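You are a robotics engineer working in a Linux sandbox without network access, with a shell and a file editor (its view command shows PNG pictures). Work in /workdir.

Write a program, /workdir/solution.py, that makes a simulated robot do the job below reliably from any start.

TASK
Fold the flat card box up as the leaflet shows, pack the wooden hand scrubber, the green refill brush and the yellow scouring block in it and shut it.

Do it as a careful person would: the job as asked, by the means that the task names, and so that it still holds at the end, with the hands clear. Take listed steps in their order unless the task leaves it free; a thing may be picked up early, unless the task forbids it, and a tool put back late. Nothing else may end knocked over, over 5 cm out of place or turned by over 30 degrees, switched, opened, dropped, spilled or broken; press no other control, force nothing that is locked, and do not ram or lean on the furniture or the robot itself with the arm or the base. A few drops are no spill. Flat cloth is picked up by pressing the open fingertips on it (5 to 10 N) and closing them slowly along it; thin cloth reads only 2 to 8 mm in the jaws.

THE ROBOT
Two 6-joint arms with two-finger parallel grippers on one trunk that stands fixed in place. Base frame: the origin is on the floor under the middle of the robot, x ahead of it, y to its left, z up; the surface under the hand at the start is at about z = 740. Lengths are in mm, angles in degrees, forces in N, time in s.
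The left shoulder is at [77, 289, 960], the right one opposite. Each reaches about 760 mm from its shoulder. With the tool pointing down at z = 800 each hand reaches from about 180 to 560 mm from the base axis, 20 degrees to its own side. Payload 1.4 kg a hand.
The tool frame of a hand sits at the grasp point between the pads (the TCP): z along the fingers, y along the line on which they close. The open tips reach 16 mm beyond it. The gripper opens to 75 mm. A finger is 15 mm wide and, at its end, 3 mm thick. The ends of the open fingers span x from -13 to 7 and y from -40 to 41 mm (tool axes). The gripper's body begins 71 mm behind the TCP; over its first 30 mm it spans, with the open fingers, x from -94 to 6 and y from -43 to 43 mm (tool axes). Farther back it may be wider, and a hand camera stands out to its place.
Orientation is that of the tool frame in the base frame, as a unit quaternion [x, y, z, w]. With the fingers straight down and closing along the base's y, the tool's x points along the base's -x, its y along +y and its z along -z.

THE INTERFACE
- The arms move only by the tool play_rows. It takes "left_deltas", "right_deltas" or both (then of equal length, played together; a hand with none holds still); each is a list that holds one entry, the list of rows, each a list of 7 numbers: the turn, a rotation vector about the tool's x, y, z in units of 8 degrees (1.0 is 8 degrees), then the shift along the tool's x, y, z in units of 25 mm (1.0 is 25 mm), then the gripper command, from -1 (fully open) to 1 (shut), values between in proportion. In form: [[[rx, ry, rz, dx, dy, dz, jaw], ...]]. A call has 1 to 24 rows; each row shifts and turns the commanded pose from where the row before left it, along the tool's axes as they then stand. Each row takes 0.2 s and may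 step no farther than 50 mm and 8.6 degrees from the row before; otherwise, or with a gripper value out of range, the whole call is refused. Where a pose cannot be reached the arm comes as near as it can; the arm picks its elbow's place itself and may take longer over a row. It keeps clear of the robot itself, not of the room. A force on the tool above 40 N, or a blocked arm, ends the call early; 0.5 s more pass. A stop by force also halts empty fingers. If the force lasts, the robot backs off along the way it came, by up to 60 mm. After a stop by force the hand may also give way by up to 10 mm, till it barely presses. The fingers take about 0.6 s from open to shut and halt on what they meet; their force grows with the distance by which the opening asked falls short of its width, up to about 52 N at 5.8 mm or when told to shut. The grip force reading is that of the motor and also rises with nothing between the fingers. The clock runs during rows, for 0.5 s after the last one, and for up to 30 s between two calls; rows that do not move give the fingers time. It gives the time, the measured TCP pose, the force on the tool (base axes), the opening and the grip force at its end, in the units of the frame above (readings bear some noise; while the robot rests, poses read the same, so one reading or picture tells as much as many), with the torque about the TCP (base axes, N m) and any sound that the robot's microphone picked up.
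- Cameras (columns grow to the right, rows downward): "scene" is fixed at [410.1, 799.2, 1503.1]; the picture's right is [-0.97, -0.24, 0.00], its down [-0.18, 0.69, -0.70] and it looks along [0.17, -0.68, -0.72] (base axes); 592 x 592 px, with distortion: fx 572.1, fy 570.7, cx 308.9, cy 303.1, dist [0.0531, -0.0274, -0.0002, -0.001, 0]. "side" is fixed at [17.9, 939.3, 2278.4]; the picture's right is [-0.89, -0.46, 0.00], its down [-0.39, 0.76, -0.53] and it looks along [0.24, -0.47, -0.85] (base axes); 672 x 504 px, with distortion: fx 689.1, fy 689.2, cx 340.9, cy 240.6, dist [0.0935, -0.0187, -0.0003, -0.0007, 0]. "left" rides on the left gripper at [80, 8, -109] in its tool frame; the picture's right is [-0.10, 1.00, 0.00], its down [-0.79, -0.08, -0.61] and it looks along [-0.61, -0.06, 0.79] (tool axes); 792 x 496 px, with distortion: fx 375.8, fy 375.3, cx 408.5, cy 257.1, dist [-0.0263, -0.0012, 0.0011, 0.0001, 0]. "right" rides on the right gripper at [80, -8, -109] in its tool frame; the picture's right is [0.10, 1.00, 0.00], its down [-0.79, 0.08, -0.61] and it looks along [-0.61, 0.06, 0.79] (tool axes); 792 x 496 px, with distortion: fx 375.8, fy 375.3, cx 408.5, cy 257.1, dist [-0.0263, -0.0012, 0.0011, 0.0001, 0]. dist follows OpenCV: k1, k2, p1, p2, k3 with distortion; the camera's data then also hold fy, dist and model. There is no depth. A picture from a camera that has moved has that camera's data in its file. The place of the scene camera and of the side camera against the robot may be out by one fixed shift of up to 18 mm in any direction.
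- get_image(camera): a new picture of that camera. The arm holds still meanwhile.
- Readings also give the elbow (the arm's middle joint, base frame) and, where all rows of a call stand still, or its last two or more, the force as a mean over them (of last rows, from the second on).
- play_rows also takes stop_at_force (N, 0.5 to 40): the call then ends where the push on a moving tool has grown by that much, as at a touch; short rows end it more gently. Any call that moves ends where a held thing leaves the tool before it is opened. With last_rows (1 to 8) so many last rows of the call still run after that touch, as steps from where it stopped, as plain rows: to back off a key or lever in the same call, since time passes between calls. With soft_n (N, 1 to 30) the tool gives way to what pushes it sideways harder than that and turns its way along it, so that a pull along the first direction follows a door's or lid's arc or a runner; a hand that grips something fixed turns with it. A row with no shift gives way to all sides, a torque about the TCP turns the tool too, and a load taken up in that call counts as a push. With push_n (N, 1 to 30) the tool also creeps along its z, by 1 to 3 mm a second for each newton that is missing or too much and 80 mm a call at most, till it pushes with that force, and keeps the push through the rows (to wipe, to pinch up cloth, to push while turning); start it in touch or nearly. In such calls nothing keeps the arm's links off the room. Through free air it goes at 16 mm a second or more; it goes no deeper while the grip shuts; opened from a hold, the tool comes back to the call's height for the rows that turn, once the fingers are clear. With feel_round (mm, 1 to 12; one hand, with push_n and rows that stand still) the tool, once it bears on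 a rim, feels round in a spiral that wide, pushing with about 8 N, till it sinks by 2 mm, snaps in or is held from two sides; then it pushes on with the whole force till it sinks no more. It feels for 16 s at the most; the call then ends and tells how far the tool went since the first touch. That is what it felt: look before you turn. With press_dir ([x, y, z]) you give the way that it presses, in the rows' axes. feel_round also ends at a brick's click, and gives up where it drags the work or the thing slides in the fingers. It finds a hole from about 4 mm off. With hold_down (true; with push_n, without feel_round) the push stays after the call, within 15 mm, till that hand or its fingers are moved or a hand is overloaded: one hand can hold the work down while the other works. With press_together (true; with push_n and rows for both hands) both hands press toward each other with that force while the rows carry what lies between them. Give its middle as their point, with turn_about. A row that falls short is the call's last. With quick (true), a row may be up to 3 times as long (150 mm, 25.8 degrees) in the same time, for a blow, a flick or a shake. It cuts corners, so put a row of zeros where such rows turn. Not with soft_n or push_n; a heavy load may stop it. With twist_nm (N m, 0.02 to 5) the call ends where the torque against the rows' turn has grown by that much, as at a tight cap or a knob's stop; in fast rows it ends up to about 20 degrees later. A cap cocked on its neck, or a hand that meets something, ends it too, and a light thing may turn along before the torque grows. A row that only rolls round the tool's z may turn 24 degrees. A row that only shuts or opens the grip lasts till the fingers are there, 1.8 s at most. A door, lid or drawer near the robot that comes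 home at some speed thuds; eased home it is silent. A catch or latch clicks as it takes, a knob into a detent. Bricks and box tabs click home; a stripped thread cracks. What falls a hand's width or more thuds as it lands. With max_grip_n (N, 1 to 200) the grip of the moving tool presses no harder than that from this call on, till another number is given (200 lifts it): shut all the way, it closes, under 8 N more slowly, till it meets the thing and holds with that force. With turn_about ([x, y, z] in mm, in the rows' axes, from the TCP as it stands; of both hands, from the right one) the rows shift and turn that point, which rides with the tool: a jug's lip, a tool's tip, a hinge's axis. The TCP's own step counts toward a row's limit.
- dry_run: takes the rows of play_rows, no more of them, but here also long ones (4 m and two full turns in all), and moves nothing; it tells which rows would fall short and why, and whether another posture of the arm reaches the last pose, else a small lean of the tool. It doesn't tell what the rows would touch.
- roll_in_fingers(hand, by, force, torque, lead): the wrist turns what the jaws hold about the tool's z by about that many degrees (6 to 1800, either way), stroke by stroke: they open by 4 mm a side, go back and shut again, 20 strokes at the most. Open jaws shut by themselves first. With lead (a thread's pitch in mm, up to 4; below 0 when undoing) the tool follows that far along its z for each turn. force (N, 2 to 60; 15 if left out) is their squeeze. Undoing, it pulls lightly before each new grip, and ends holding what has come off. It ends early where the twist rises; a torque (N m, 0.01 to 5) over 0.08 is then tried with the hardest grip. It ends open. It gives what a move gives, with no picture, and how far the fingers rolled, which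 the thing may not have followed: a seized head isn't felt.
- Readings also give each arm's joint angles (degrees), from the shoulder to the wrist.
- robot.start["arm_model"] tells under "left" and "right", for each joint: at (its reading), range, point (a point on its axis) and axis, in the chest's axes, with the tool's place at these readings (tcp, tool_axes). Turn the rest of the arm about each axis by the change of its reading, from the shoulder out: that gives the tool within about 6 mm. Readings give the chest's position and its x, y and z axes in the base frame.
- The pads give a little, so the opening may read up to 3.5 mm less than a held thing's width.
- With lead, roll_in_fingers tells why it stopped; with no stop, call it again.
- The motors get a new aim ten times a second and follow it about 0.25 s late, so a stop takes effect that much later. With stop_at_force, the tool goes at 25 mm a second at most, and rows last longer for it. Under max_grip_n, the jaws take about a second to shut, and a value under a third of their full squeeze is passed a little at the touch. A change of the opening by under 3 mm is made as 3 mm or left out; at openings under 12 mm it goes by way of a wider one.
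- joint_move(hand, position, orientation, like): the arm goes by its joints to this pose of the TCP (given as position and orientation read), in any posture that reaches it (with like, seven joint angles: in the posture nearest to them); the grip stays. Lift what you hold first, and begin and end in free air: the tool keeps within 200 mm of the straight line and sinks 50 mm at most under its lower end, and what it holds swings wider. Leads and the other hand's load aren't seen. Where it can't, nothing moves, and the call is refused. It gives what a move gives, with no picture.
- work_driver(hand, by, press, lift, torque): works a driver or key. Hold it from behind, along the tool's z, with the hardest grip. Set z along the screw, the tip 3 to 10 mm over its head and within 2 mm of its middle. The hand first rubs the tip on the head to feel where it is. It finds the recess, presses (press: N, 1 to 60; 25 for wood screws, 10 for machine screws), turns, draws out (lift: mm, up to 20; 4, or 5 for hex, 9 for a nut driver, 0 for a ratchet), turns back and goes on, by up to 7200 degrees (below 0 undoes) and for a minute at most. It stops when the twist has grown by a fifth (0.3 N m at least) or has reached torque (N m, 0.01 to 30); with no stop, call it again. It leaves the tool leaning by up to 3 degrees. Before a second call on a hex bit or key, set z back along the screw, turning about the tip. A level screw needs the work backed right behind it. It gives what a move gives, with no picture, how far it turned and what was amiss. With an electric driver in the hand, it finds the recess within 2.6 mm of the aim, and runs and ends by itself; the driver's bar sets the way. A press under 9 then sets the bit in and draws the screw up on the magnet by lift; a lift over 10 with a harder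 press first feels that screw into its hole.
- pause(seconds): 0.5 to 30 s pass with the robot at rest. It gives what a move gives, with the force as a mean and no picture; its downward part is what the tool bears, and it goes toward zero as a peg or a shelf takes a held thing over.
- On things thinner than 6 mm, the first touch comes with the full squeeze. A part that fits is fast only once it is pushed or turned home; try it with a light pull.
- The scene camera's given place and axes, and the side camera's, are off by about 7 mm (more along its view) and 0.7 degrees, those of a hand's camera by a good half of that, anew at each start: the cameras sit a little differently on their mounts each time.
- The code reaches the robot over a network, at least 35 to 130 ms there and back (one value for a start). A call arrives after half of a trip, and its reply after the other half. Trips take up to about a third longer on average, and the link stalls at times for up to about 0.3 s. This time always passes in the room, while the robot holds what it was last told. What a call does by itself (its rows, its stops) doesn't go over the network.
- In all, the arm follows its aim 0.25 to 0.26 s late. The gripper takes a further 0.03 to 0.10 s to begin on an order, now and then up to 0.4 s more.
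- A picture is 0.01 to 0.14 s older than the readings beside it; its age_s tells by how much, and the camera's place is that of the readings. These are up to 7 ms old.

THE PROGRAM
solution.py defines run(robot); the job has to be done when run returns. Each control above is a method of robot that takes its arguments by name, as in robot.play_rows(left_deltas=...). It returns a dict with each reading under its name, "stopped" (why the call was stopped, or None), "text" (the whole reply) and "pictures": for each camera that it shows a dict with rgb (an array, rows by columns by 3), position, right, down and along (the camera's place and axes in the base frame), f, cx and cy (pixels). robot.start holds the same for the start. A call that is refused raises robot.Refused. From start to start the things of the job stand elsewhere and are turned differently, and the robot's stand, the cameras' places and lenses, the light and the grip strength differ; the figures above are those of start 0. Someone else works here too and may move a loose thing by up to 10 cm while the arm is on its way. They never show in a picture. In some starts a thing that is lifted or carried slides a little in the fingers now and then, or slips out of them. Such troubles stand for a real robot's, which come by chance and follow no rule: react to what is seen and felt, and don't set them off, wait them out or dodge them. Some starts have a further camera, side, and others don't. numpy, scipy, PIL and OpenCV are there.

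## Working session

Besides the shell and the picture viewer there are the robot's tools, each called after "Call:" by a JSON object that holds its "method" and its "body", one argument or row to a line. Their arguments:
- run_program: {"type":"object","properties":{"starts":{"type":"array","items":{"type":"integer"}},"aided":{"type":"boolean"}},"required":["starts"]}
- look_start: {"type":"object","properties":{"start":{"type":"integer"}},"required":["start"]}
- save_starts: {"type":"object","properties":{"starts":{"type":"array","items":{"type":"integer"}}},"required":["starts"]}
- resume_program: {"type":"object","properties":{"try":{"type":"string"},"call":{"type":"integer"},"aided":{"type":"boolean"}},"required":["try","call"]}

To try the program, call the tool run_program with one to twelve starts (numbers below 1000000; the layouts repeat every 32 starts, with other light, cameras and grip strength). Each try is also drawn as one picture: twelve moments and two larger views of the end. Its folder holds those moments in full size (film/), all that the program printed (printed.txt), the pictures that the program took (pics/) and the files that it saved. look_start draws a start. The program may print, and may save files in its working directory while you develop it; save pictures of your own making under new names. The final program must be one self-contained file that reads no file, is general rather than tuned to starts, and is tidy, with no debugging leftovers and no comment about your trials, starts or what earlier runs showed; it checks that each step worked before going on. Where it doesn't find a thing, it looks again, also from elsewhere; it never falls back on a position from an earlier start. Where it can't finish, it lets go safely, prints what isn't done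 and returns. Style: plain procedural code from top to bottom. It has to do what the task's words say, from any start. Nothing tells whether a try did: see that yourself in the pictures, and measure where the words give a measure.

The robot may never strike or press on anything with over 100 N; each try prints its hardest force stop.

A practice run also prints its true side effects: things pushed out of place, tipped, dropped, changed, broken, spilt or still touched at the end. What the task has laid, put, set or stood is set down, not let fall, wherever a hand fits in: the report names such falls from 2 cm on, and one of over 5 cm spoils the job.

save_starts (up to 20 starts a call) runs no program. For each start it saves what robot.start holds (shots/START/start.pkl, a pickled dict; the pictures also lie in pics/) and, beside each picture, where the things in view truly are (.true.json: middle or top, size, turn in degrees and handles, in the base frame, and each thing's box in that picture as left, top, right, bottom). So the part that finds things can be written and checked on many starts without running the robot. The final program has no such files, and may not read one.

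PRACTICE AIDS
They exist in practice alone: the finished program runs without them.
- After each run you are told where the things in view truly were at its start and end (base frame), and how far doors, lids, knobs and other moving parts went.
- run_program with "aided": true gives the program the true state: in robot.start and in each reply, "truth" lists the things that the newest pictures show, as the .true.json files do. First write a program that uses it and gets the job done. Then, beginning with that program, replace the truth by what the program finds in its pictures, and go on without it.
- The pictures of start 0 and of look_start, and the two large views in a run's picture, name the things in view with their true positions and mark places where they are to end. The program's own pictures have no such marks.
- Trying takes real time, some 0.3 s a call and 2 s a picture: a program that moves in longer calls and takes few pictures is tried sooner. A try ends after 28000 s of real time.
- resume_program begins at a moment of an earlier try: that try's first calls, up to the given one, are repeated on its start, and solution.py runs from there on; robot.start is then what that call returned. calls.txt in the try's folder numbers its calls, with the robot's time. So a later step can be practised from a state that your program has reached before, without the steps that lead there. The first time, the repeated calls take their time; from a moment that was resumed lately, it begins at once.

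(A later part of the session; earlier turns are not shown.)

```bash
cd /workdir/dev; cat i_items.py j_look.py k_main.py harness.py off.py draw.py sub.py
```

```text
# ---------------------------------------------------------------- finding the things to pack

def prism(length, width, bottom, top):
    """The corners of a block, or points round a disc where length and width are the same."""
    a = np.arange(0, 360, 20)
    plan = vec(cosd(a), sind(a)) if length == width else np.array([(1, 1), (1, -1), (-1, -1), (-1, 1)])
    return np.vstack([np.c_[plan * [length / 2, width / 2], np.full(len(plan), z)] for z in (bottom, top)])


ITEMS = {  # width, the part that stands out in a picture, place and turn in the box
    'yellow scouring block': (45, prism(75, 45, 0, 20), (-41, 4), 90),
    'green refill brush': (49, prism(48, 48, 0, 20), (26, 33), 0),
    'wooden hand scrubber': (32, prism(70, 24, 14, 20), (35, -20), 0)}


def patches(view, name, floor):
    """The pixels and the middle of each patch of about a thing's size that is dark like the scrubber's bristles,
    or yellow-green like the other two things."""
    shown = view['open'] > .99
    if 'scrubber' in name:
        light = np.where(shown, view['light'], np.median(view['light'][shown]))
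        contrast = (cv2.medianBlur((light * 45).astype(np.uint8), 151) / 45 - light) / .4
    else:
        contrast = (view['tone'] - np.median(view['tone'][shown])) / .15
    places = GRID[(norm(GRID - [430, 0, TABLE]) < 470) & (GRID[..., 0] < 760)]
    at = pixels(view, places + (floor - TABLE + 12) * UP)
    for level in (.65, 1, 1.4):
        marks = binary_opening(binary_fill_holes((contrast > level) & shown), iterations=2)
        labels = cv2.connectedComponents(marks.astype(np.uint8))[1]
        on_table = map_coordinates(labels, [at[..., 1], at[..., 0]], order=0)
        areas = np.bincount(on_table) * 25 / np.ptp(ITEMS[name][1][:, :2], axis=0).prod()
        for label in np.flatnonzero((areas > .45) & (areas < 2.4)):
            yield *np.nonzero(labels == label), places[on_table == label, :2].mean(0)


def spot_item(view, name, floor=TABLE + 4):
    """How well the best patch of a view has the thing's shape, and the thing's pose there."""
    corners, best = ITEMS[name][1], (0, None)
    for rows, columns, (x, y) in patches(view, name, floor):
        origin = np.array([columns.min(), rows.min()]) - 30
        patch = np.zeros((np.ptp(rows) + 60, np.ptp(columns) + 60), np.uint8)
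        patch[rows - origin[1], columns - origin[0]] = 1

        def poses(P):
            return shift(vec(P[..., 0], P[..., 1], floor)) @ rz(P[..., 2])

        def overlap(outline):
            hull = cv2.convexHull(((outline - origin) * 16).astype(np.int32))
            drawn = cv2.fillConvexPoly(0 * patch, hull, 1, shift=4)
            return np.count_nonzero(drawn & patch) / np.count_nonzero(drawn | patch)

        P, share = search(lambda P: np.array([overlap(outline) for outline in pixels(view, apply(poses(P), corners))]),
                          (x - 8, y - 8, -100), (x + 8, y + 8, 100))
        whole = sample(view['open'], pixels(view, apply(poses(P), corners * 1.1))).min() > .99
        best = max(best, (share if whole else min(share, .75), poses(P)), key=first)
    return best


def find_item(name, views=()):
    """Finds a thing in these views, or else in new ones: of whatever looked like it, and of more and more of the
    table. Gives the new views."""
    places = [(S[name][:3, 3], (-15, 10, 0, 290))] if name in S else []
    places += [((440, -170, TABLE), (-15, 10, roll, 440)) for roll in (0, 70)]
    places += [((x, y, TABLE), (-15, 15, roll, 400)) for x, y, roll in ((580, -150, 0), (300, -200, -50), (430, 150, 0))]
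    new, seen = [], []
    while True:
        share, pose = max((spot_item(view, name) for view in new[-1:] or views), key=first, default=(0, None))
        debug('spot', name, round(share, 2), share and pose[:2, 3])
        if share > .8:
            S[name] = pose
            return new
        if share > .45 and len(seen) < 4 and all(norm(pose[:3, 3] - place) > 30 for place in seen):
            seen.append(pose[:3, 3])
            places.insert(0, (seen[-1], (-15, 10, 0, 330)))
        if not places:
            raise Setback(f'the {name} was not found')
        travel('right', viewpoint('right', *places.pop(0), other_arm('right')), 0)
        new.append(take_view('right'))


# ---------------------------------------------------------------- keeping track of the box

ANGLES = np.arange(0, 113, 4)
LOOKS = [(-10, 30, 0, 340), (-30, 15, 50, 400), (10, 40, -50, 400)]


def track(views, box):
    """Fits the box to the views; the creases just worked are searched over their whole range. Gives the state and
    the share of its silhouette that was found."""
    place = dict(x=12, y=12, yaw=5)
    box = fit_box(views, box, place, reaches=(20, 14, 10, 7))[0]
    for names, angles in S['unsure']:
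        box.update(dict.fromkeys(names, scan_angle(views, box, names, angles)))
    loose = {name: 5 for name in sorted(S['loose']) if box[name] != 0}
    box, _, _, found = fit_box(views, box, {**place, **loose}, reaches=(10, 7, 5, 4, 4))
    if box['tip']:
        box['tip'] = box['back wall'] = (box['tip'] + box['back wall']) / 2
    return box, sum(f.sum() for f in found) / (sum(len(f) for f in found) + 1)


def look():
    """Finds the box anew with both hands' cameras, from other places if need be."""
    S['loose'].update(name for names, _ in S['unsure'] for name in names)
    for wanted in LOOKS:
        left = viewpoint('left', box_middle(), wanted)
        right = viewpoint('right', box_middle(), wanted, arm_balls('left', left, 75))
        travel('right', right, 0)
        travel('left', left, 0)
        views = [take_view(h) for h in HANDS]
        debug_views(views, True)
        box, share = track(views, S['box'])
        if share < .7:
            box, share = max((box, share), track(views, locate_box(views, S['box'], 125, 40)), key=lambda pair: pair[1])
        debug_box('look %.2f' % share, box)
        if share > .55:
            S.update(box=box, unsure=[])
            return
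    raise Setback('the box is not to be seen as it should be')


def approach(h, T, gap):
    """Goes to a pose near the box and makes sure from there that the box is where it was."""
    travel(h, joints(h, T), gap)
    view = take_view(h)
    box, _, _, (found,) = fit_box([view], S['box'], dict(x=4, y=4, yaw=2))
    debug_views([view], None)
    debug_box('glance %s %d/%d' % (h, found.sum(), len(found)), box, False)
    if len(found) > 25 and found.mean() < .3 or norm((blank_pose(box) - blank_pose())[:3, 3]) > 12:
        raise Setback('the box has moved')
    S['box'] = box


# ---------------------------------------------------------------- the job

def withdraw():
    """Takes the load off both hands, frees the fingers and backs them off."""
    for h in sorted(HANDS, key=lambda h: 'holds' in S[h]):
        S[h].pop('holds', None)
        try:
            follow(h, joints(h, true_pose(h)[None]))
            if S[h]['gap'] == 0 and opening(h) > 1:
                set_gap(h, min(opening(h) + 20, 75))
            if clearance(h, S[h]['q'], opening(h)) < 30:
                go(h, backed(true_pose(h), 60))
        except Setback as setback:
            print(setback)


def work(names, plan, act, goal, home, done):
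    """Works on these creases till done(name, tries) holds for each, looking after every stroke. Where the arms
    can't do any of them as the box lies, it is moved toward home; a crease that springs back is bent farther."""
    tries, goals = dict.fromkeys(names, 0), dict.fromkeys(names, goal)

    def choose():
        plans = []
        for name in left:
            plans += [(*plan(h, name, goals[name]), name) for h in HANDS]
            if max(plans, key=first)[0] > GOOD:
                break
        return max(plans, key=first)

    for _ in range(len(names) + 6):
        left = [name for name in names if not done(name, tries[name])]
        if not left:
            return
        try:
            value, *how, name = choose()
            if value < GOOD:
                debug('  in place', name, round(value, 2))
                relocate(home, lambda: choose()[0], value)
                value, *how, name = choose()
            if value < POOR:
                raise Setback(f'the {name} is out of reach')
            debug('==', name, goals[name], how[0], how[1:-1], round(value, 2))
            act(name, goals[name], *how)
            tries[name] += 1
            look()
            if goal > 100 and S['box'][name] > 60:
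                goals[name] = min(goals[name] + 6, 168)
        except Setback as setback:
            print(setback)
            withdraw()
            look()
    raise Setback(f'the {" and the ".join(left)} could not be folded')


def reaches(angle):
    """The test that a crease has got so far; one that springs back each time is let off a little."""
    return lambda name, tries: S['box'][name] > angle - 4 * min(max(tries - 1, 0), 3)


def pack_all():
    for _ in range(12):
        left = [name for name in ITEMS if name not in S['packed']]
        if not left:
            return
        try:
            pack_next(next((name for name in left if best_grasp(name, S[name])[0] > GOOD), left[0]))
        except Setback as setback:
            print(setback)
            withdraw()
            look()
            work(['lid'], plan_shut, lambda *_: None, 0, LID_HOME, lambda _, tries: tries)
    raise Setback(f'the {" and the ".join(left)} could not be packed')


EAR_HOME, FRONT_HOME, WING_HOME, LID_HOME = (405, 100, -95), (380, 100, 0), (290, 110, -100), (390, 110, -8)
STEPS = [
    ('folding the sides up', lambda: work(SIDES, plan_side, fold_side, 151, EAR_HOME, reaches(78))),
    ('folding the ears in', lambda: work(EARS, plan_ear, fold_ear, 160, EAR_HOME, reaches(72))),
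    ('setting the sides upright', lambda: work(SIDES, plan_side, fold_side, 93, EAR_HOME, lambda name, tries: tries or S['box'][name] > 83)),
    ('rolling the front wall', lambda: work(['front wall'], plan_front, fold_front, 0, FRONT_HOME, lambda *_: S['seated'])),
    ('folding the back wall', lambda: work(['back wall'], plan_tipping, tip_tray, 0, FRONT_HOME, reaches(22))),
    ('folding the wings in', lambda: work(WINGS, plan_side, fold_side, 160, WING_HOME, reaches(86))),
    ('laying the tray down', lambda: work(['base'], plan_lowering, lower_tray, 0, LID_HOME, lambda *_: not S['box']['tip'])),
    ('folding the flap in', lambda: work(['lid flap'], plan_flap, fold_flap, 0, LID_HOME, reaches(28))),
    ('packing', pack_all),
    ('shutting the lid', lambda: work(['lid'], plan_shut, shut_lid, 0, LID_HOME, reaches(82)))]


def run(robot):
    done = 0
    try:
        done = debug_resume(robot) if RESUME else start_up(robot) or checkpoint('0') or 0
        for _, step in STEPS[done:STOP]:
            step()
            done += 1
            checkpoint(str(done))
    except Setback as setback:
        print(f'{setback}. Not done:', ', '.join(name for name, _ in STEPS[done:]))
        withdraw()
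    for h in HANDS:
        park(h)

import os, pickle, time, builtins
np.set_printoptions(suppress=True, linewidth=200, precision=1)
MOCK = os.getcwd() == '/tmp/mock'; T0 = time.time(); TRUTH = {}; COUNT = [0]
def debug(*a, **k):
    if MOCK: return builtins.print(*a, **k)
    with open('log.txt', 'a') as f: builtins.print(*a, **k, file=f)
def print(*a): debug('PRINT', *a)
def debug_reply():
    r = S['reply']
    if r.get('heard') or r['stopped'] or 'out of reach' in r['text']:
        debug('  ODD', r.get('heard'), r['stopped'], [l[:150] for l in r['text'].split('\n') if 'out of reach' in l])
def take_picture(camera):
    g = S['robot'].get_image(camera=camera); listen(g)
    if TRUTH.get('t') != S['reply']['t']: TRUTH.clear()
    TRUTH.update({t['name']: t for t in g.get('truth', [])}, t=S['reply']['t'])
    return g['pictures'][camera]
def saved(): return {k: v for k, v in S.items() if k not in ('robot', 'reply')}
def checkpoint(name):
    r = S['robot'].pause(seconds=.5); read(r)
    pickle.dump(saved(), open(f'ck_{name}.pkl', 'wb')); debug('CHECKPOINT', name, r['t'], 'real %.0f' % (time.time() - T0), 'cpu %.0f' % time.process_time())
def debug_resume(robot):
    S.update(pickle.load(open('/workdir/runs/%s/ck_%d.pkl' % RESUME, 'rb'))); S['robot'] = robot
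    if MOCK: robot.mock_sync(S)
    read(robot.start)
    return RESUME[1]
SHORT = {'left side':'LS','right side':'RS','left front ear':'LF','right front ear':'RF','left back ear':'LB','right back ear':'RB','front wall':'FW','wall top':'WT','inner wall':'IW','back wall':'BW','lid':'LID','lid flap':'FL','left lid wing':'LW','right lid wing':'RW'}
def true_box(T, box):
    now = {n: T['flat card box ' + n]['now'] for n in SHORT if 'flat card box ' + n in T}
    seen = {n: T[k]['centre'] for n in PANELS for k in ['flat card box' + (' ' + n) * (n != 'base')] if k in T}
    if len(seen) < 3: return None, now
    K = PLACE + ('tip',) * bool(box['tip']); x0 = np.array([box[k] for k in K], float)
    def f(x):
        Ps = panel_poses({**box, **now, **dict(zip(K, x))})
        return np.concatenate([apply(Ps[n], [*(np.min(PANELS[n][3], 0) + np.max(PANELS[n][3], 0)) / 2, 1.5]) - c for n, c in seen.items()] + [(x - x0) * .01])
    return dict(zip(K, least_squares(f, x0, loss='soft_l1').x)), now
def debug_box(tag, box, angles=True):
    p, now = true_box(TRUTH, box)
    o = '  #%d %s at %.0f %.0f %.0f' % (COUNT[0], tag, *[box[k] for k in PLACE])
    if p: o += ' err %s' % np.array([box[k] - p[k] for k in p])
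    if angles: o += ' ' + ' '.join('%s=%.0f' % (SHORT[n], box[n]) + ('(%.0f)' % now[n] if n in now and abs(now[n] - box[n]) > 2.5 else '') for n in SHORT if abs(box[n]) > .5 or abs(now.get(n, 0)) > 2.5)
    debug(o)
def debug_views(views, worked):
    COUNT[0] += 1
    if MOCK: return
    V = [dict({k: x for k, x in v.items() if k not in ('rgb', 'light', 'warm', 'tone', 'open')}, png=cv2.imencode('.png', v['rgb'])[1]) for v in views]
    pickle.dump(dict(S={k: v for k, v in saved().items() if k != 'clutter'}, views=V, worked=worked, truth=dict(TRUTH)), open('v%03d.pkl' % COUNT[0], 'wb'))
def show(tag, h=None, tip=TIP, cam=None):
    o = '    ' + tag
    if cam and SHOWS and not MOCK:
        pic = take_picture(cam); COUNT[0] += 1
        cv2.imwrite('s%03d_%s.png' % (COUNT[0], tag.split()[0]), pic['rgb'][..., ::-1])
        p, now = true_box(TRUTH, S['box'])
        if p: o += ' err %s' % np.array([S['box'][k] - p[k] for k in p])
        o += ' ' + ' '.join('%s=%.0f' % (SHORT[n], v) for n, v in now.items() if abs(v - S['box'][n]) > 2.5)
    if h: o += ' tip %s F %s' % (apply(inv(blank_pose()) @ true_pose(h), tip).round(1), (blank_pose()[:3, :3].T @ np.array(S['reply'][h + '_wrist_force'])).round(0))
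    debug(o)
import pickle,sys,time,builtins
debug=lambda *a,**k:builtins.print(*a,**k)
show=debug_reply=debug_views=debug_box=checkpoint=lambda *a,**k:None
exec(''.join(open('/workdir/dev/'+f).read() for f in open('/workdir/dev/parts.txt').read().split()+['draw.py']))
np.set_printoptions(suppress=True,precision=1,linewidth=200)
for h in HANDS: S[h]=dict(cal=np.zeros(12),q=np.array([-30,0,95,70,90,0.]),gap=0,load=np.zeros(6))
S.update(clutter=[],edge=0,clicks=0,loose=set(),unsure=[],reply={h+'_finger_gap':0 for h in HANDS})
FLAT={n:0. for n in PANELS if n!='base'}
S['box']=dict(x=400.,y=105.,yaw=-95.,tip=0.,**FLAT)
TRAY={**{n:90. for n in PANELS if 'side' in n or 'ear' in n},'front wall':90,'wall top':85,'inner wall':94}
def overlay(view,box,pose=None):
    v=dict(view,pose=view['pose'] if pose is None else pose)
    im=(255*(v['rgb'][...,::-1]/255.)**.75).astype(np.uint8); im[v['open']<.5]//=2; im=np.ascontiguousarray(im)
    _,_,X,ac,outer=box_edges(v,box)
    for p,o in zip(pixels(v,X),outer): cv2.circle(im,(int(p[0]*8),int(p[1]*8)),10,(0,0,255) if o else (255,255,0),-1,cv2.LINE_AA,3)
    return im
def sheet(ims,cols=3,w=600,path='/tmp/a.png'):
    ims=[cv2.resize(i,(w,int(i.shape[0]*w/i.shape[1])),interpolation=cv2.INTER_AREA) for i in ims]
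    h=max(i.shape[0] for i in ims); W=np.zeros((h*((len(ims)+cols-1)//cols),w*min(cols,len(ims)),3),np.uint8)
    for k,im in enumerate(ims): W[k//cols*h:k//cols*h+im.shape[0],k%cols*w:k%cols*w+w]=im
    cv2.imwrite(path,W)
def sub(f,*pairs):
    f='/workdir/dev/'+f; s=open(f).read()
    for a,b in zip(pairs[::2],pairs[1::2]):
        assert s.count(a)==1,(f,a,s.count(a)); s=s.replace(a,b)
    open(f,'w').write(s)
def cut(f,a,b,new):
    f='/workdir/dev/'+f; s=open(f).read(); i=s.index(a); j=s.index(b,i) if b else len(s)
    open(f,'w').write(s[:i]+new+s[j:])
```

```bash
cd /workdir/dev; cat d_fold.py
```

```text
# ---------------------------------------------------------------- planning a stroke, holding the card down

GOOD, POOR = -.8, -2.  # values of a plan: good enough as the box lies, and not to be tried


def plan_stroke(h, poses, gaps, boxes, low, high, cost, skip=(), other=None):
    """The best parameters of a stroke. poses(P) gives the tool's pose at each of the box's states."""
    def score(P):
        T = poses(P[:, None])
        q = joints(h, T)
        jumps = np.abs(np.diff(q, axis=1)).max((1, 2)) > 120
        return (merit(q, clearance(h, q, gaps, boxes, other, skip, False), 5).min(1) - cost(P) - 3 * jumps
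                + merit(joints(h, backed(T[:, [0, -1]], 50)), 99).min(1) / 2)

    return search(score, low, high)


def swept_balls(h, poses, gap, force=(0, 0, 0)):
    """The room that an arm takes in these poses, and where it is commanded to be to push with this force."""
    q = joints(h, poses).reshape(-1, 6)
    middles, radii = arm_balls(h, np.vstack([q, q + load_for(h, q, force)]), gap)
    return middles.reshape(-1, 3), np.tile(radii, len(middles))


def off_table(points):
    return np.maximum(S['edge'] + 15 - points[..., 0], 0) / 10


def plan_hold(h, other, boxes, low, high, aim=(0, 0), height=CARD):
    """A pose over the blank in which the shut fingertips press down, clear of the other arm and of the panels."""
    touched = lying() if height == CARD else FRONT

    def poses(P):
        return shift(vec(P[..., 3], P[..., 4], height)) @ leaning(P) @ shift(-TIP)

    def score(P):
        T = blank_pose() @ poses(P)
        q = joints(h, T)
        every = np.repeat(q[:, None], np.broadcast(*boxes.values()).size, 1)
        tips = np.repeat(apply(T, TIP)[:, None, None], every.shape[1], 1)
        clear = np.minimum(clearance(h, every, 0, boxes, tips=False), box_distance(tips, boxes, touched)[..., 0] - 6).min(1)
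        pressed = q + load_for(h, q, -24 * UP)
        middles, radii = arm_balls(h, np.array([q, pressed]), 0)
        clear = np.minimum(clear, (body_distance(middles) - radii).min((0, 2)) + 5)
        apart = (arm_distance(middles, other) - radii).min((0, 2))
        J = np.swapaxes(jacobian(h, q, TIP), -1, -2)
        friction = norm(norm(np.linalg.pinv(J)[:, :3] * STIFFNESS * FRICTION))
        return (merit(q, np.minimum(clear, apart / 2)) + merit(joints(h, backed(T, 70)), 99) + merit(pressed, 99) / 2
                - friction / 25 + .25 + np.minimum(apart / 60 - 1, 0) / 3 - off_table(apply(T, TIP))
                - (norm(P[:, :2]) / 100)**2 - (norm(P[:, 3:] - aim) / 300)**2)

    best, value = search(score, (-50, -50, -180, *low), (50, 50, 180, *high))
    return poses(best), value


def hold(h, spot, against=(0, 0, 0), force=20):
    approach(h, backed(blank_pose() @ spot, 70), 0)
    S[h]['holds'] = T = blank_pose() @ spot
    go(h, backed(T, 6), exact=True)
    q = joints(h, T)
    load = load_for(h, q, -force * UP)
    felt = np.linalg.solve(jacobian(h, q, TIP).T, STIFFNESS * (load + np.clip(load, -FRICTION, FRICTION)))[:3]
    go(h, T, step=2, force=-force * min(1, 25 / norm(felt)) * UP)
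    if norm(against):
        follow(h, [q], load=S[h]['load'] + load_for(h, q, against))
    hand, share = S[h], min(1, 28 / norm(S['reply'][h + '_wrist_force']))
    send(h, [hand['q'] + share * (hand['command'] - hand['q'])] * 2)
    show('holds', h)


def let_go(h):
    T = S[h].pop('holds')
    go(h, shift(4 * UP) @ T, step=2)
    go(h, backed(T, 70))


def ease_off(h, poses, gaps=None):
    follow(h, joints(h, poses), gaps, np.linspace(S[h]['load'], 0, len(poses) + 1)[1:])


def pusher(name, points, tilt, lean, flip, reach):
    """Poses in which the jaws close across a panel's crease and a fingertip is at the points. The wrist tilts
    outward and leans along the crease; reach is the fingertip's distance outward from the middle of the jaws."""
    out, sign = outward(name), np.where(flip > 0, 1, -1)
    R = rz(atand(out[1], out[0])) @ ry(tilt) @ rx(lean) @ rz(-90 * sign) @ DOWN
    return shift(points) @ R @ shift(-TIP - vec(0, sign * reach, 0))


def outward(name):
    return (blank_pose() @ CREASES[name])[:3, 0]


def bear(h, T, finger, out, push):
    """Sets a fingertip on the table outside its place in pose T and pushes it inward. Gives the table's felt height."""
    go(h, shift(5 * out + 5 * UP) @ T, exact=True)
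    q = joints(h, shift(5 * out - 1.5 * UP) @ T)
    follow(h, [q], load=load_for(h, q, -3 * UP, finger))
    felt = shift((apply(true_pose(h), finger) - apply(T, finger)) * UP)
    show('table', h, finger)
    q = joints(h, felt @ T)
    follow(h, [q, q], load=load_for(h, q, -push * out - [[2], [1]] * UP, finger), tail=1)
    show('bears', h, finger)
    return felt


def pry(h, name, P, edge, pushes):
    """Raises a flat panel's edge along these points: the outer finger bears on it and takes it along by friction."""
    out = outward(name)
    poses = pusher(name, edge, P[0], P[1], P[2], 37.5)
    finger = TIP + [0, 37.5 * np.sign(out @ poses[0][:3, 1]), 0]
    travel(h, joints(h, shift(5 * out + 35 * UP) @ poses[0]), 75)
    poses = bear(h, poses[0], finger, out, pushes[0]) @ poses
    q = joints(h, np.concatenate([poses[1:], shift(np.outer([0, 10, 20, 30], out)) @ poses[-1]]))
    follow(h, q, load=load_for(h, q, -np.r_[pushes[1:], pushes[-1] / 2, 0, 0, 0][:, None] * out, finger))
    show('pried', h, finger, h)


# ---------------------------------------------------------------- the sides and the lid's wings

FLAPS = {}  # width, middle of the straight edge, room along it, where the other hand may hold
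for hand_name in HANDS:
    near, far = sorted((-55 * SIDE[hand_name], 15 * SIDE[hand_name]))
    FLAPS[hand_name + ' side'] = 53.5, 0, 25, (near, -55), (far, 55), (0, 0)
    FLAPS[hand_name + ' lid wing'] = 45, -212 * SIDE[hand_name], 12, (near, 165), (far, 255), (0, 212)


def side_poses(name, P, a):
    """The parameters: tilt while prying, lean, which finger, place along the crease, tilt while pushing."""
    points = face(name, state({name: a}), FLAPS[name][0] + np.interp(a, [0, 45], [-4, -12.5]), P[..., 3], .5)
    points[..., 2] = np.maximum(points[..., 2], TABLE + 1.5)
    return pusher(name, points, P[..., 4], P[..., 1], P[..., 2], 17)


def first_angle(name):
    """Where the finger starts behind a panel: on the table, unless the panel stands well up."""
    return S['box'][name] - 22 if S['box'][name] > 35 else 0


def plan_side(h, name, goal):
    width, middle, room, *holding = FLAPS[name]
    a = np.array([0, 40, first_angle(name), 90, goal])
    used = np.arange(2 if a[2] else 0, 5)

    def poses(P):
        edge = face(name, state({name: a[:2]}), width, P[..., 3])
        prying = pusher(name, edge, P[..., 0], P[..., 1], P[..., 2], 37.5)
        return np.concatenate([prying, side_poses(name, P, a[2:])], -3)[..., used, :, :]

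    def cost(P):
        beside = face(name, state({name: 0}), width + 5, P[:, 3])
        return (((P - [8, 0, 0, middle, 38]) / [30, 50, 99, 100, 50])**2).sum(1) + off_table(beside) * (not a[2])

    P, value = plan_stroke(h, poses, np.where(used < 2, 75, 34), state({name: a[used]}), (6, -15, -1, middle - room, 25),
                           (16, 15, 1, middle + room, 45), cost)
    out = outward(name)
    work = swept_balls(h, poses(P)[-2:], 34, -5 * out - 6 * UP)
    if not a[2]:
        work = join(work, swept_balls(h, poses(P)[:2], 75, -12 * out))
    spot, held = plan_hold(OTHER[h], work, state({name: a[2:]}), *holding) if value > POOR else (None, 0)
    return value + held, h, P, spot


def pushed_angle(name, T, gap):
    """The angle to which the fingertips, at pose T, push a panel from its outer face; gap's sign picks the finger."""
    X = apply(inv(hinge(name)) @ T, [(x, gap / 2 + y * np.sign(gap), 15.5) for x in (-4.2, 6.8) for y in (0, 2.4)])
    return ((atand(X[:, 2], X[:, 0]) + 90) % 360 - 90 + atand(CARD / 2, norm(X[:, ::2]))).max()


def fold_side(name, goal, h, P, spot):
    """Gets a finger under the panel and pushes it over to the goal, from where it springs back."""
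    finger, out, aim, felt = TIP + [0, 17 * np.sign(P[2]), 0], outward(name), first_angle(name), np.eye(4)
    hold(OTHER[h], spot, 2.5 * out)
    approach(h, backed(side_poses(name, P, aim), 55), 34)
    ears = [ear for ear in EARS if PANELS[ear][0] == name and S['box'][ear] < 5]
    S['unsure'] = [([name], ANGLES)] + [(ears, np.arange(-28, 1, 4))] * bool(ears)
    if S['box'][name] < 6:
        pry(h, name, P, face(name, state({name: np.linspace(0, 44, 8)}), FLAPS[name][0], P[3]), np.full(8, 10.))
    if aim:
        go(h, side_poses(name, P, aim), exact=True)
    else:
        start = shift(4 * out) @ side_poses(name, P, 0)
        travel(h, joints(h, shift(15 * out + 25 * UP) @ start), 34)
        felt = bear(h, start, finger, out, 5)
    force = 3
    for _ in range(16):
        aim = pushed_angle(name, inv(felt) @ true_pose(h), 2 * finger[1])
        debug(' [%.0f %.1fN r%.0f]' % (aim, force, norm(apply(inv(hinge(name)) @ inv(felt) @ true_pose(h), finger)[::2])), end='')
        if aim > goal - 2:
            break
        a = aim + min(goal - aim, 18) * np.array([1, 2, 3]) / 3
        ways = plane(name, state({name: a + np.interp(a, [0, 45], [40, 0])}))[:, :3, 2]
        force = push(h, felt @ side_poses(name, P, a), ways, force, most=12 if goal > 100 else 5, point=finger)
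    show('over', h, finger, h)
    ease_off(h, side_poses(name, P, np.linspace(aim, min(aim, 90) - 20, 9)))
    set_gap(h, 60)
    go(h, backed(true_pose(h), 50))
    S['box'].update(dict.fromkeys(ears, -14))
    let_go(OTHER[h])


# ---------------------------------------------------------------- the ears

def ear_poses(name, P, a):
    """The shut fingertips go round low down. The parameters are the tool's leans and roll, at 0 and at 155."""
    low = apply(inv(CREASES[name]) @ CREASES[PANELS[name][0]], [6, 0, 0])[1]
    points = face(name, state({name: a}), 47, low, 4)
    points[..., 2] = TABLE + 8
    late = np.clip(np.asarray(a) / 155, 0, 1)[..., None]
    return shift(points) @ leaning(P[..., :3] * (1 - late) + (P[..., 3:] + P[..., :3] * [0, 0, 1]) * late) @ shift(-TIP)


def plan_ear(h, name, goal):
    """The fingers must meet the ear at its lower edge: higher up they would push the side over instead."""
    a = np.array([-30, 0, 30, 55, 110, goal - 5])
    planes = plane(name, state({name: a}))
    x0, x1, thick = finger_section(-29)
    corners = [(x, y, -29) for x in (x0, x1) for y in (-thick, thick)]

    def cost(P):
        spare = -apply(inv(planes) @ ear_poses(name, P[:, None], a), corners)[..., 2].max(2)
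        return np.maximum([4, 11, 10, 5, -8, -2] - spare, 0).max(1) / 10 + ((P / [120, 120, 999, 90, 90, 400])**2).sum(1)

    P, value = plan_stroke(h, lambda P: ear_poses(name, P, a), 0, None, (-45, -45, -180, -40, -40, -120),
                           (45, 45, 180, 40, 40, 120), cost, [name])
    work = swept_balls(h, ear_poses(name, P, a), 0, 4 * planes[:, :3, 2])
    spot, held = plan_hold(OTHER[h], work, state({name: a[1::2]}), (-70, -120), (70, 160)) if value > POOR else (None, 0)
    return value + held, h, P, spot


def fold_ear(name, goal, h, P, spot):
    a = np.linspace(S['box'][name] - 20, goal, 31)
    hold(OTHER[h], spot)
    approach(h, backed(ear_poses(name, P, a[0]), 60), 0)
    S['unsure'] = [([PANELS[name][0]], ANGLES[14:25]), ([name], np.arange(-24, 113, 4))]
    path, ways, force = ear_poses(name, P, a), plane(name, state({name: a + 10}))[:, :3, 2], 0
    go(h, path[0], exact=True)
    for i in range(1, 31, 5):
        force = push(h, path[i:i + 5], ways[i:i + 5], force, most=6)
        debug(' [%.0f %.1fN]' % (a[i + 4], force), end='')
    show('over', h, TIP, h)
    ease_off(h, ear_poses(name, P, np.linspace(goal, 60, 14)))
    go(h, backed(true_pose(h), 60))
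    S['box'][name] = 85
    let_go(OTHER[h])


# ---------------------------------------------------------------- the front wall

ROLL = np.array([  # front wall, both creases of its top, fingertip from the inner wall's crease, tilt, opening
    (0, 0, 42, 44, 0), (20, 6, 36, 44, 0), (45, 14, 32, 40, 0), (75, 14, 30, 35, 24), (90, 24, 31, 35, 52),
    (90, 55, 33, 42, 55), (90, 80, 35, 36, 53), (90, 105, 36, 25, 48), (90, 130, 37, 10, 38), (90, 150, 38, 0, 27)], float)
FRONT = ('front wall', 'wall top', 'inner wall')
SEATED = dict(zip(FRONT, (90, 84, 96)))


def roll_state(k):
    wall, top, radius, tilt, gap = [np.interp(k, np.arange(len(ROLL)), column) for column in ROLL.T]
    wall = np.maximum(wall, S['box']['front wall'] - 8)
    top = np.maximum(top, S['box']['wall top'] + S['box']['inner wall'] + np.minimum(top, 16))
    return state(dict(zip(FRONT, (wall, top / 2, top / 2)))), radius, tilt, gap


def roll_poses(P, k):
    """The inner finger pushes the inner wall up and over, while the outer one comes to back the front wall.
    The parameters: tilt while prying, lean, which finger, place along the crease."""
    box, radius, tilt, gap = roll_state(k)
    points = face('inner wall', box, radius, P[..., 3], 1.5)
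    points[..., 2] = np.maximum(points[..., 2], TABLE + 4)
    return pusher('front wall', points, tilt, P[..., 1], P[..., 2], -gap / 2)


def plan_front(h, name, _):
    k = np.array([0, 0, 2, 4, 6, 9])
    flat = state(dict.fromkeys(FRONT, np.zeros(1)))

    def poses(P):
        edge = face(name, flat, 110.7, P[..., 3])
        return np.concatenate([pusher(name, edge, P[..., 0], P[..., 1], P[..., 2], 37.5), roll_poses(P, k[1:])], -3)

    def cost(P):
        return (((P - [8, 0, 0, 0]) / [30, 40, 99, 60])**2).sum(1) + off_table(face(name, flat, 120, P[:, 3]))

    P, value = plan_stroke(h, poses, [75, *ROLL[k[1:], 4]], roll_state(k)[0], (6, -12, -1, -18), (16, 12, 1, 18), cost, FRONT)
    work = swept_balls(h, poses(P), 50, -5 * outward(name) - 2 * UP)
    spot, held = plan_hold(OTHER[h], work, roll_state(k[1::2])[0], (-70, 0), (70, 55), (0, 15)) if value > POOR else (None, 0)
    return value + held, h, P, spot


def fold_front(name, _, h, P, spot):
    """Raises the front wall, rolls the inner wall over it and seats the tabs."""
    hold(OTHER[h], spot)
    approach(h, backed(roll_poses(P, 0), 70), 0)
    S['unsure'] = [(FRONT[:1], ANGLES[:25]), (FRONT[1:], ANGLES[:24])]
    if face('inner wall', S['box'], 50.7)[2] < TABLE + 9:
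        a = np.linspace(0, 22, 13)
        pry(h, name, P, face('inner wall', state(dict.fromkeys(FRONT, a)), 50.7, P[3]), np.interp(a, [2, 10], [10, 8]))
    start = shift(15 * outward(name)) @ roll_poses(P, 0)
    go(h, backed(start, 50), gap=0)
    go(h, start, exact=True)
    go(h, roll_poses(P, 0), step=5)
    for k in range(len(ROLL) - 1):
        steps = k + np.arange(1, 7) / 6
        force = servo(h, roll_poses(P, steps), roll_state(steps)[3], most=9)
        show('k%d %.0fN gap %.0f' % (k + 1, force, opening(h)), h, TIP, h if k in (1, 8) else None)
    seat_tabs(h, pusher(name, face(name, state({name: 90}), 26, P[3], -5), 0, P[1], P[2], 0))
    let_go(OTHER[h])


def seat_tabs(h, astride):
    """Squeezes the two walls together and strips them downward in a light grip, till the tabs are heard to click."""
    clicks = S['clicks']
    for _ in range(3):
        follow(h, joints(h, true_pose(h)[None]))
        set_gap(h, 0)
        show('squeezed gap %.1f' % opening(h), h, TIP, h)
        if opening(h) < 5:
            break
        set_gap(h, 0, 10)
        q = joints(h, true_pose(h))
        for force in (10, 20):
            follow(h, [q] * 4, load=load_for(h, q, -force * UP))
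            show('strip %d gap %.1f' % (force, opening(h)), h)
        follow(h, joints(h, true_pose(h)[None]))
        if S['clicks'] >= clicks + 2:
            S['box'].update(SEATED, **dict.fromkeys(SIDES, 90))
            S.update(seated=True, unsure=[], loose=set())
            break
        set_gap(h, 0)
        set_gap(h, 22)
        go(h, astride, step=5)
    set_gap(h, 30)
    go(h, backed(true_pose(h), 65))


# ---------------------------------------------------------------- moving a panel, or the box, in a pinch

def pinch_poses(name, boxes, P):
    """The fingers on both faces of a panel. The parameters: the tips' distance from its crease, their place along
    the crease, the tool's lean along it, and which way round the hand is."""
    return (plane(name, boxes) @ shift(vec(P[..., 0], P[..., 1], 0)) @ rz(P[..., 2] - 90) @ rx(90)
            @ rz(180 * (P[..., 3] > 0)) @ shift(-TIP))


def plan_pinch(h, name, changes, radius=30, room=45, lean=55):
    boxes = stages(changes, np.r_[0, np.linspace(0, len(changes), 3 * len(changes) + 1)])
    gaps = np.r_[40, np.full(3 * len(changes) + 1, 3)]
    P, value = plan_stroke(h, lambda P: pinch_poses(name, boxes, P), gaps, boxes, (radius, -room, -lean, -1),
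                           (radius, room, lean, 1), lambda P: (P[:, 1] / 150)**2 + (P[:, 2] / 120)**2, [name])
    return value, h, name, P


def lead(h, name, P, changes):
    """Pinches a panel, takes it through these changes of the box and lets it go."""
    approach(h, backed(pinch_poses(name, S['box'], P), 55), 40)
    go(h, pinch_poses(name, S['box'], P), exact=True)
    set_gap(h, 0)
    for change in changes:
        ends = pinch_poses(name, stages([change], [0, 1]), P)
        n = int(max(norm((ends[1] - ends[0])[:3, 3]) / 9, norm(turn_of(inv(ends[0]) @ ends[1])) / 3.5)) + 2
        boxes = stages([change], np.arange(1, n + 1) / n)
        for part in np.array_split(np.arange(n), n // 8 + 1):
            if opening(h) < 1:
                raise Setback(f'the {name} is not between the fingers')
            force = servo(h, pinch_poses(name, boxes, P)[part], most=6, gain=.6)
            S['box'] = {key: values[part[-1]] for key, values in boxes.items()}
            debug(' [%.0fN %.1f]' % (force, opening(h)), end='')
    show('led', h)
    follow(h, joints(h, true_pose(h)[None]))
    set_gap(h, 30)
    go(h, backed(true_pose(h), 55))


def standing_sides():
    return [name for name in SIDES if S['box'][name] > 55]


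def plan_carry(changes, hands=HANDS):
    return max((plan_pinch(h, name, changes) for h in hands for name in standing_sides()), key=first)


def carry(changes, h, name, P):
    park(OTHER[h])
    lead(h, name, P, changes)


def placed(places):
    return state(dict(zip(PLACE, np.moveaxis(places, -1, 0))))


def route_to(goal):
    """The changes by which the box slides to this place, on a curve that keeps it clear."""
    start = np.array([S['box'][key] for key in PLACE])
    way = np.r_[goal[:2] - start[:2], wrap(goal[2] - start[2])]

    def places(bulge, n):
        t = np.arange(1, n + 1)[:, None] / n
        return start + t * way + sind(180 * t) * bulge[..., None, :]

    def score(bulge):
        room = np.minimum(box_room(placed(places(bulge, 12))), 18)
        return room.min(1) + room.mean(1) - norm(bulge) / 25

    bulge, _ = search(score, (-120, -120, -30), (120, 160, 30))
    debug('  route', start, goal, bulge, box_room(placed(places(bulge, 12))).round())
    return [dict(zip(PLACE, place)) for place in places(bulge, 4 if norm(bulge) > 15 or abs(way[2]) > 40 else 2)]


def best_place(home, turns, judge, value):
    """The place near home that is judged best, or None if none beats the present one's value."""
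    box, best, unit = S['box'], None, np.array([1, 2, .5])
    places = home + np.mgrid[-60:141:20, -60:201:20, -turns:turns + 1:8].reshape(3, -1).T
    places = places[box_room(placed(places)) > 12]
    for _ in range(10):
        if value > GOOD or not len(places):
            break
        place = places[norm((places - home) / unit).argmin()]
        places = places[norm((places - place) / unit) > 30]
        S['box'] = placed(place)
        judged, S['box'] = judge(), box
        debug('  place', place, round(judged, 2))
        if judged > value + .1:
            best, value = place, judged
    return best


def drag(goal):
    """Presses the open fingertips on the flat blank and slides it, without turning it."""
    way = (goal - blank_pose()[:3, 3]) * [1, 1, 0]
    t = np.linspace(0, 1, int(norm(way) / 30) + 2)[:, None]

    def poses(P):
        return shift(t * way) @ blank_pose() @ shift(vec(P[..., 0], P[..., 1], CARD)) @ rz(P[..., 2]) @ DOWN @ shift(-TIP)

    P, value, h = max([(*plan_stroke(h, poses, 75, None, (-45, -40, -180), (45, 120, 180),
                                     lambda P: (norm(P[:, :2] - [0, 40]) / 150)**2), h) for h in HANDS], key=lambda plan: plan[1])
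    debug('  drag', h, way, P, round(value, 2))
    if value < POOR:
        raise Setback('no hand can move the box from where it is')
    park(OTHER[h])
    approach(h, backed(poses(P)[0], 70), 75)
    path, force = poses(P), -12 * UP
    go(h, backed(path[0], 5), exact=True)
    go(h, path[0], step=2, force=force)
    for T in [*path[1:], path[-1]]:
        q = line(h, T, 5)
        follow(h, q, load=load_for(h, q, force))
        force = force + .1 * (T - true_pose(h))[:3, 3] * [1, 1, 0]
    slid = true_pose(h) - path[0]
    S['box'].update(x=S['box']['x'] + slid[0, 3], y=S['box']['y'] + slid[1, 3])
    go(h, true_pose(h))
    go(h, backed(true_pose(h), 70))
    look()


def relocate(home, judge, value):
    """Slides the box to where the next stroke can be made: by a side wall, with a new grip where one won't do."""
    if not standing_sides():
        goal = best_place((470, max(S['box']['y'], 130), S['box']['yaw']), 0, judge, value)
        return goal is not None and drag(goal)
    goal = best_place(home, 24, judge, value)
    changes = [] if goal is None else route_to(goal)
    while changes:
        plans = []
        for n in range(len(changes), 0, -1):
            plans.append((*plan_carry(changes[:n]), n))
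            if plans[-1][0] > -1:
                break
        value, h, name, P, n = max(plans, key=first)
        debug('  carry', h, name, P, n, round(value, 2))
        if value < POOR:
            raise Setback('no hand can move the box from where it is')
        carry(changes[:n], h, name, P)
        changes = changes[n:]
        look()


# ---------------------------------------------------------------- the back wall and the lid's flap

TIPPING = [{'tip': 92, 'back wall': 92}, {'tip': 35, 'back wall': 35}]
LID_UNSURE = [([name], ANGLES[:25]) for name in ('back wall', 'lid', 'lid flap')]
CREASING = [{'back wall': 45, 'lid': 25}, {'lid': 58}, {'back wall': 38, 'lid': 15, 'lid flap': 95}]
CREASED = {'back wall': 39, 'lid': 30, 'lid flap': 45}


def plan_tipping(h, *_):
    return plan_carry(TIPPING, [h])


def tip_tray(_, __, *how):
    """Folds the back wall by tipping the tray onto it; the lid stays flat on the table for its wings' sake."""
    S['unsure'] = [(['tip', 'back wall'], ANGLES[:15])]
    carry(TIPPING, *how)


def plan_lowering(h, *_):
    """The tray is laid down only where the lid can be shut."""
    value, *how = plan_carry([{'tip': 0}], [h])
    if value > POOR:
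        box, S['box'] = S['box'], state({'tip': 0, **CREASED})
        value, S['box'] = min(value, max(plan_shut(h)[0] for h in HANDS)), box
    return value, *how


def lower_tray(_, __, *how):
    S['unsure'] = [(['tip'], np.array([0, S['box']['tip']]))]
    carry([{'tip': 0}], *how)


def plan_flap(h, name, _):
    value, _, _, P = plan_pinch(h, name, CREASING, 18, 30, 40)
    boxes = stages(CREASING, np.arange(0, 3.1, .5))
    work = swept_balls(h, pinch_poses(name, boxes, P), 20)
    spot, held = plan_hold(OTHER[h], work, boxes, (-50, -40), (50, 30)) if value > POOR else (None, 0)
    return value + held, h, P, spot


def fold_flap(name, _, h, P, spot):
    """Creases lid and flap only so far that the flap will press on the inner wall and keep the lid shut."""
    hold(OTHER[h], spot)
    S['unsure'] = LID_UNSURE
    lead(h, name, P, CREASING + [{'back wall': 45, 'lid': 25, 'lid flap': 50}])
    S['box'].update(CREASED)
    let_go(OTHER[h])
```

```bash
cd /workdir/dev; cat e_pack.py f_shut.py
```

```text
# ---------------------------------------------------------------- packing

def item_poses(name, lies, P):
    """The grasp where the thing lies and where it is to go. The parameters: the tool's lean along the thing and
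    across it, and its roll at either place, which for a thing that is not round is one of two."""
    width, _, place, yaw = ITEMS[name]
    rolls = P[..., 2:] if 'brush' in name else 180. * (np.abs(P[..., 2:]) > 90)
    height = 7 + np.abs(P[..., :1]) / 12 + width * np.abs(sind(P[..., 1:2])) / 3
    grasp = shift(height * UP) @ ry(P[..., 0]) @ rx(P[..., 1]) @ DOWN @ shift(-TIP + [0, 0, 3])
    return lies @ rz(rolls[..., 0]) @ grasp, blank_pose() @ shift([*place, CARD]) @ rz(yaw + rolls[..., 1]) @ grasp


def plan_item(h, name, lies):
    def poses(P):
        take, put = item_poses(name, lies, P)
        return np.concatenate([take, shift(35 * UP) @ take, shift(75 * UP) @ put, put], -3)

    P, value = plan_stroke(h, poses, ITEMS[name][0] + np.array([24, 24, 0, 10]), None, (-45, -12, -180, -180),
                           (45, 12, 180, 180), lambda P: (P[:, 0] / 80)**2 + (P[:, 1] / 20)**2, ['tray'])
    return value, h, P


def shove_poses(name, goal, P):
    """The shut fingertips behind a thing, and where they have pushed it to the goal. The parameters: leans and roll."""
    lies = S[name]
    way = (goal - lies[:3, 3]) / norm(goal - lies[:3, 3])
    half = (ITEMS[name][1] @ lies[:3, :3].T @ way).max()
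    behind = half + 12 + np.maximum(P[..., :2] @ way[:2], 0)[..., None] / 4
    points = np.concatenate([lies[:3, 3] - behind * way, goal - (behind - 10) * way], -2)
    return shift(points + 10 * UP) @ leaning(P) @ shift(-TIP)


def plan_shove(h, name, goal):
    P, value = plan_stroke(h, lambda P: shove_poses(name, goal, P), 0, None, (-55, -55, -180), (55, 55, 180),
                           lambda P: (norm(P[:, :2]) / 90)**2, ['tray'])
    return value, h, P


def shove(name, goal, h, P):
    start, end = shove_poses(name, goal, P[None])
    park(OTHER[h])
    travel(h, joints(h, backed(shift(25 * UP) @ start, 25)), 0)
    go(h, shift(25 * UP) @ start, exact=True)
    go(h, start, exact=True)
    go(h, end, step=6)
    show('shoved', h, TIP, h)
    go(h, shift(35 * UP) @ between(end, start, .1))


def grips(h, name):
    return abs(opening(h) - ITEMS[name][0]) < 9


def set_down(h, name, T):
    """Lowers the held thing till it bears on something, and lets it go."""
    go(h, shift(6 * UP) @ T, step=10, exact=True)
    go(h, T, step=2, force=-2.5 * UP)
    show('set down, gap %.1f' % opening(h), h)
    if not grips(h, name) or (true_pose(h) - T)[2, 3] > 24:
        go(h, shift(60 * UP) @ T)
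        raise Setback(f'the {name} could not be set down')
    go(h, true_pose(h))
    set_gap(h, ITEMS[name][0] + 14)
    go(h, shift(65 * UP) @ T)


def pack(name, _, h, P):
    """Takes a thing into the box; if the box is not ready for it, it goes back where it lay."""
    park(OTHER[h])
    travel(h, joints(h, backed(item_poses(name, S[name], P)[0], 50)), 75)
    share, lies = spot_item(take_view(h), name)
    debug('  glance at', name, round(share, 2), share and (lies - S[name])[:2, 3], share and turn_of(lies @ inv(S[name]))[2])
    if share > .8:
        turned = 0 if 'brush' in name else wrap(2 * turn_of(lies @ inv(S[name]))[2]) / 2
        moved, S[name] = norm((lies - S[name])[:3, 3]), shift((lies - S[name])[:3, 3]) @ S[name] @ rz(turned)
        if moved > 15 or abs(turned) > 12:
            raise Setback(f'the {name} has moved')
    take, put = item_poses(name, S[name], P)
    go(h, shift(25 * UP) @ take, gap=min(ITEMS[name][0] + 28, 75), exact=True)
    go(h, take, exact=True)
    send(h, [S[h]['command']] * 10, [0], max_grip_n=15)
    show('grip %.1f' % opening(h), h)
    if not grips(h, name):
        raise Setback(f'the {name} is not between the fingers')
    try:
        go(h, shift(35 * UP) @ take)
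        for T in (shift(70 * UP) @ between(take, put, .3), shift(75 * UP) @ put):
            travel(h, joints(h, T))
            if not grips(h, name):
                S[name] = shift(apply(true_pose(h), TIP) * [1, 1, 0] + TABLE * UP)
                raise Setback(f'the {name} has slipped from the fingers')
        approach(h, T, None)
        put = item_poses(name, S[name], P)[1]
        go(h, shift(70 * UP) @ put, exact=True)
        set_down(h, name, put)
    except Setback:
        if grips(h, name):
            travel(h, joints(h, shift(35 * UP) @ take))
            set_down(h, name, take)
        raise
    show('packed', h, TIP, h)
    S['packed'][name] = S[name][:3, 3]


def best_grasp(name, lies):
    return max((plan_item(h, name, lies) for h in HANDS), key=first)


def pack_next(name):
    """Packs a thing. One that no hand can take as it lies is first shoved to where a packed one lay."""
    find_item(name)
    value, h, P = best_grasp(name, S[name])
    debug('== pack', name, h, P, round(value, 2))
    x, y, _ = apply(inv(blank_pose()), S[name][:3, 3])
    if abs(x) < 90 and abs(y) < 70 and value < GOOD:
        S['packed'][name] = None
        return
    goals = [goal for goal in S['packed'].values() if goal is not None and 30 < norm(goal - S[name][:3, 3]) < 220]
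    for goal in sorted(goals, key=lambda goal: norm(goal - S[name][:3, 3])) * bool(value < GOOD):
        if best_grasp(name, shift(goal - S[name][:3, 3]) @ S[name])[0] > max(value + .3, -1.2):
            shoving, *how = max((plan_shove(h, name, goal) for h in HANDS), key=first)
            debug('  shove', how, round(shoving, 2))
            if shoving > POOR:
                shove(name, goal, *how)
                S[name] = shift(goal - S[name][:3, 3]) @ S[name]
                return
    if value < POOR:
        raise Setback(f'no hand can take the {name} into the box')
    pack(name, None, h, P)


# ---------------------------------------------------------------- shutting the lid

ASTRIDE = 56  # opening with one fingertip on the lid and one behind the back wall
SHUTTING = [{'back wall': 90, 'lid': 45}, {'lid': 62}, {'lid flap': 80}, {'lid': 64, 'lid flap': 106}, {'lid': 76},
            {'lid': 90, 'lid flap': 90}]


def astride_poses(P, k):
    """The parameters: lean along the crease, which finger, place along the crease."""
    box = stages(SHUTTING, k)
    tilt = np.degrees(np.arccos(np.clip((1 + 50 * sind(box['lid'])) / (ASTRIDE + 1.2), 0, 1)))
    tilt = np.where(np.asarray(k) < 2, np.interp(k, [0, 2], [55, 38]), tilt)
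    return pusher('lid', face('lid', box, 50, P[..., 2], .5), tilt, P[..., 0], P[..., 1], -ASTRIDE / 2 - 1.2)


def tuck_poses(P, k):
    """The parameters: lean along the crease, which way round the hand is, place along the crease, tilt."""
    points = face('lid flap', stages(SHUTTING, k), 28, P[..., 2], np.interp(k, [2, 4], [1, 2.4]))
    return pusher('lid', points, P[..., 3], P[..., 0], P[..., 1], 0)


def plan_shut(h, *_):
    """This hand lowers the lid; the other one backs the front wall and then tucks the flap in."""
    k, late = np.array([0, 1, 2, 5.]), np.array([2, 3, 4, 5.])
    P, value = plan_stroke(h, lambda P: astride_poses(P, k), ASTRIDE, stages(SHUTTING, k), (-20, -1, -15), (20, 1, 15),
                           lambda P: (P[:, 0] / 40)**2 + (P[:, 2] / 60)**2)
    if value < POOR:
        return value, h
    work = swept_balls(h, astride_poses(P, k), ASTRIDE, -8 * outward('lid') - 5 * UP)
    Q, tuck = plan_stroke(OTHER[h], lambda Q: tuck_poses(Q, late), 0, stages(SHUTTING, late), (-30, -1, -15, -50),
                          (30, 1, 15, -20), lambda Q: (((Q - [0, 0, 0, -30]) / 60)**2).sum(1), other=work)
    spot, held = plan_hold(OTHER[h], work, stages(SHUTTING, [0, 1, 1.5, 2]), (-10, -86), (10, -86), (0, -86), 0)
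    return value + tuck + held / 2, h, P, Q, spot


def press_lid(h, P, finger, ks, force, most):
    for k in ks:
        force = push(h, astride_poses(P, k), plane('lid', stages(SHUTTING, k))[:, :3, 2], force, most=most, point=finger)
        debug(' [k%.1f %.1fN]' % (k[-1], force), end='')
    show('lid', h, finger, OTHER[h])


def tuck_flap(h, P, Q, finger):
    """The other hand bends the flap in and takes the lid down with it, while this one backs the box."""
    g, out, start = OTHER[h], outward('lid'), tuck_poses(Q, 2)
    travel(g, joints(g, backed(start, 50)), 0)
    go(g, backed(start, 5), exact=True)
    force, (backing, _) = 0, split_load(h, S[h]['q'], S[h]['load'], finger)
    for k in np.linspace(2, 5, 37)[1:].reshape(-1, 3):
        slid = shift(out * (out @ (apply(true_pose(h), finger) - apply(astride_poses(P, k[0]), finger))))
        ways = -plane('lid', stages(SHUTTING, k))[:, :3, 0]
        before, force = force, push(g, slid @ tuck_poses(Q, k), ways, force, most=11)
        path = joints(h, astride_poses(P, k))
        backing = backing - (force - before) * (ways[-1] @ out) * out
        follow(h, path, load=load_for(h, path, backing, finger), tail=1)
        give = np.radians(jacobian(h, path[-1], finger)[:3] @ load_for(h, path[-1], np.eye(3), finger).T)
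        backing = backing + .5 * np.linalg.solve(give, lag(h, path[-1], finger))
        show('k%.2f %.1fN back %s' % (k[-1], force, blank_pose()[:3, :3].T @ backing), g, TIP, g if k[-1] in (3, 4, 5) else None)


def shut_lid(_, __, h, P, Q, spot):
    g, out = OTHER[h], outward('lid')
    finger = TIP - [0, (ASTRIDE / 2 + 1.2) * np.sign(P[1]), 0]
    hold(g, spot, force=14)
    behind = shift(-15 * plane('lid')[:3, 2])
    approach(h, backed(behind @ astride_poses(P, 0), 40), ASTRIDE)
    S['unsure'] = LID_UNSURE
    go(h, behind @ astride_poses(P, 0), exact=True)
    go(h, astride_poses(P, 0), step=5)
    press_lid(h, P, finger, np.linspace(0, 2, 25)[1:].reshape(-1, 4), 1, 9)
    let_go(g)
    tuck_flap(h, P, Q, finger)
    path = joints(h, astride_poses(P, np.array([5.1, 5.2])))
    follow(h, path, load=load_for(h, path, -5 * UP - 2 * out, finger))
    go(g, shift(10 * UP - 10 * out) @ true_pose(g), step=4)
    go(g, shift(70 * UP) @ true_pose(g))
    press_lid(h, P, finger, np.linspace(5.2, 6, 9)[1:].reshape(-1, 2), 5, 12)
    go(h, backed(true_pose(h), 50))
    S['box'].update({'back wall': 89, 'lid': 91, 'lid flap': 88})
```

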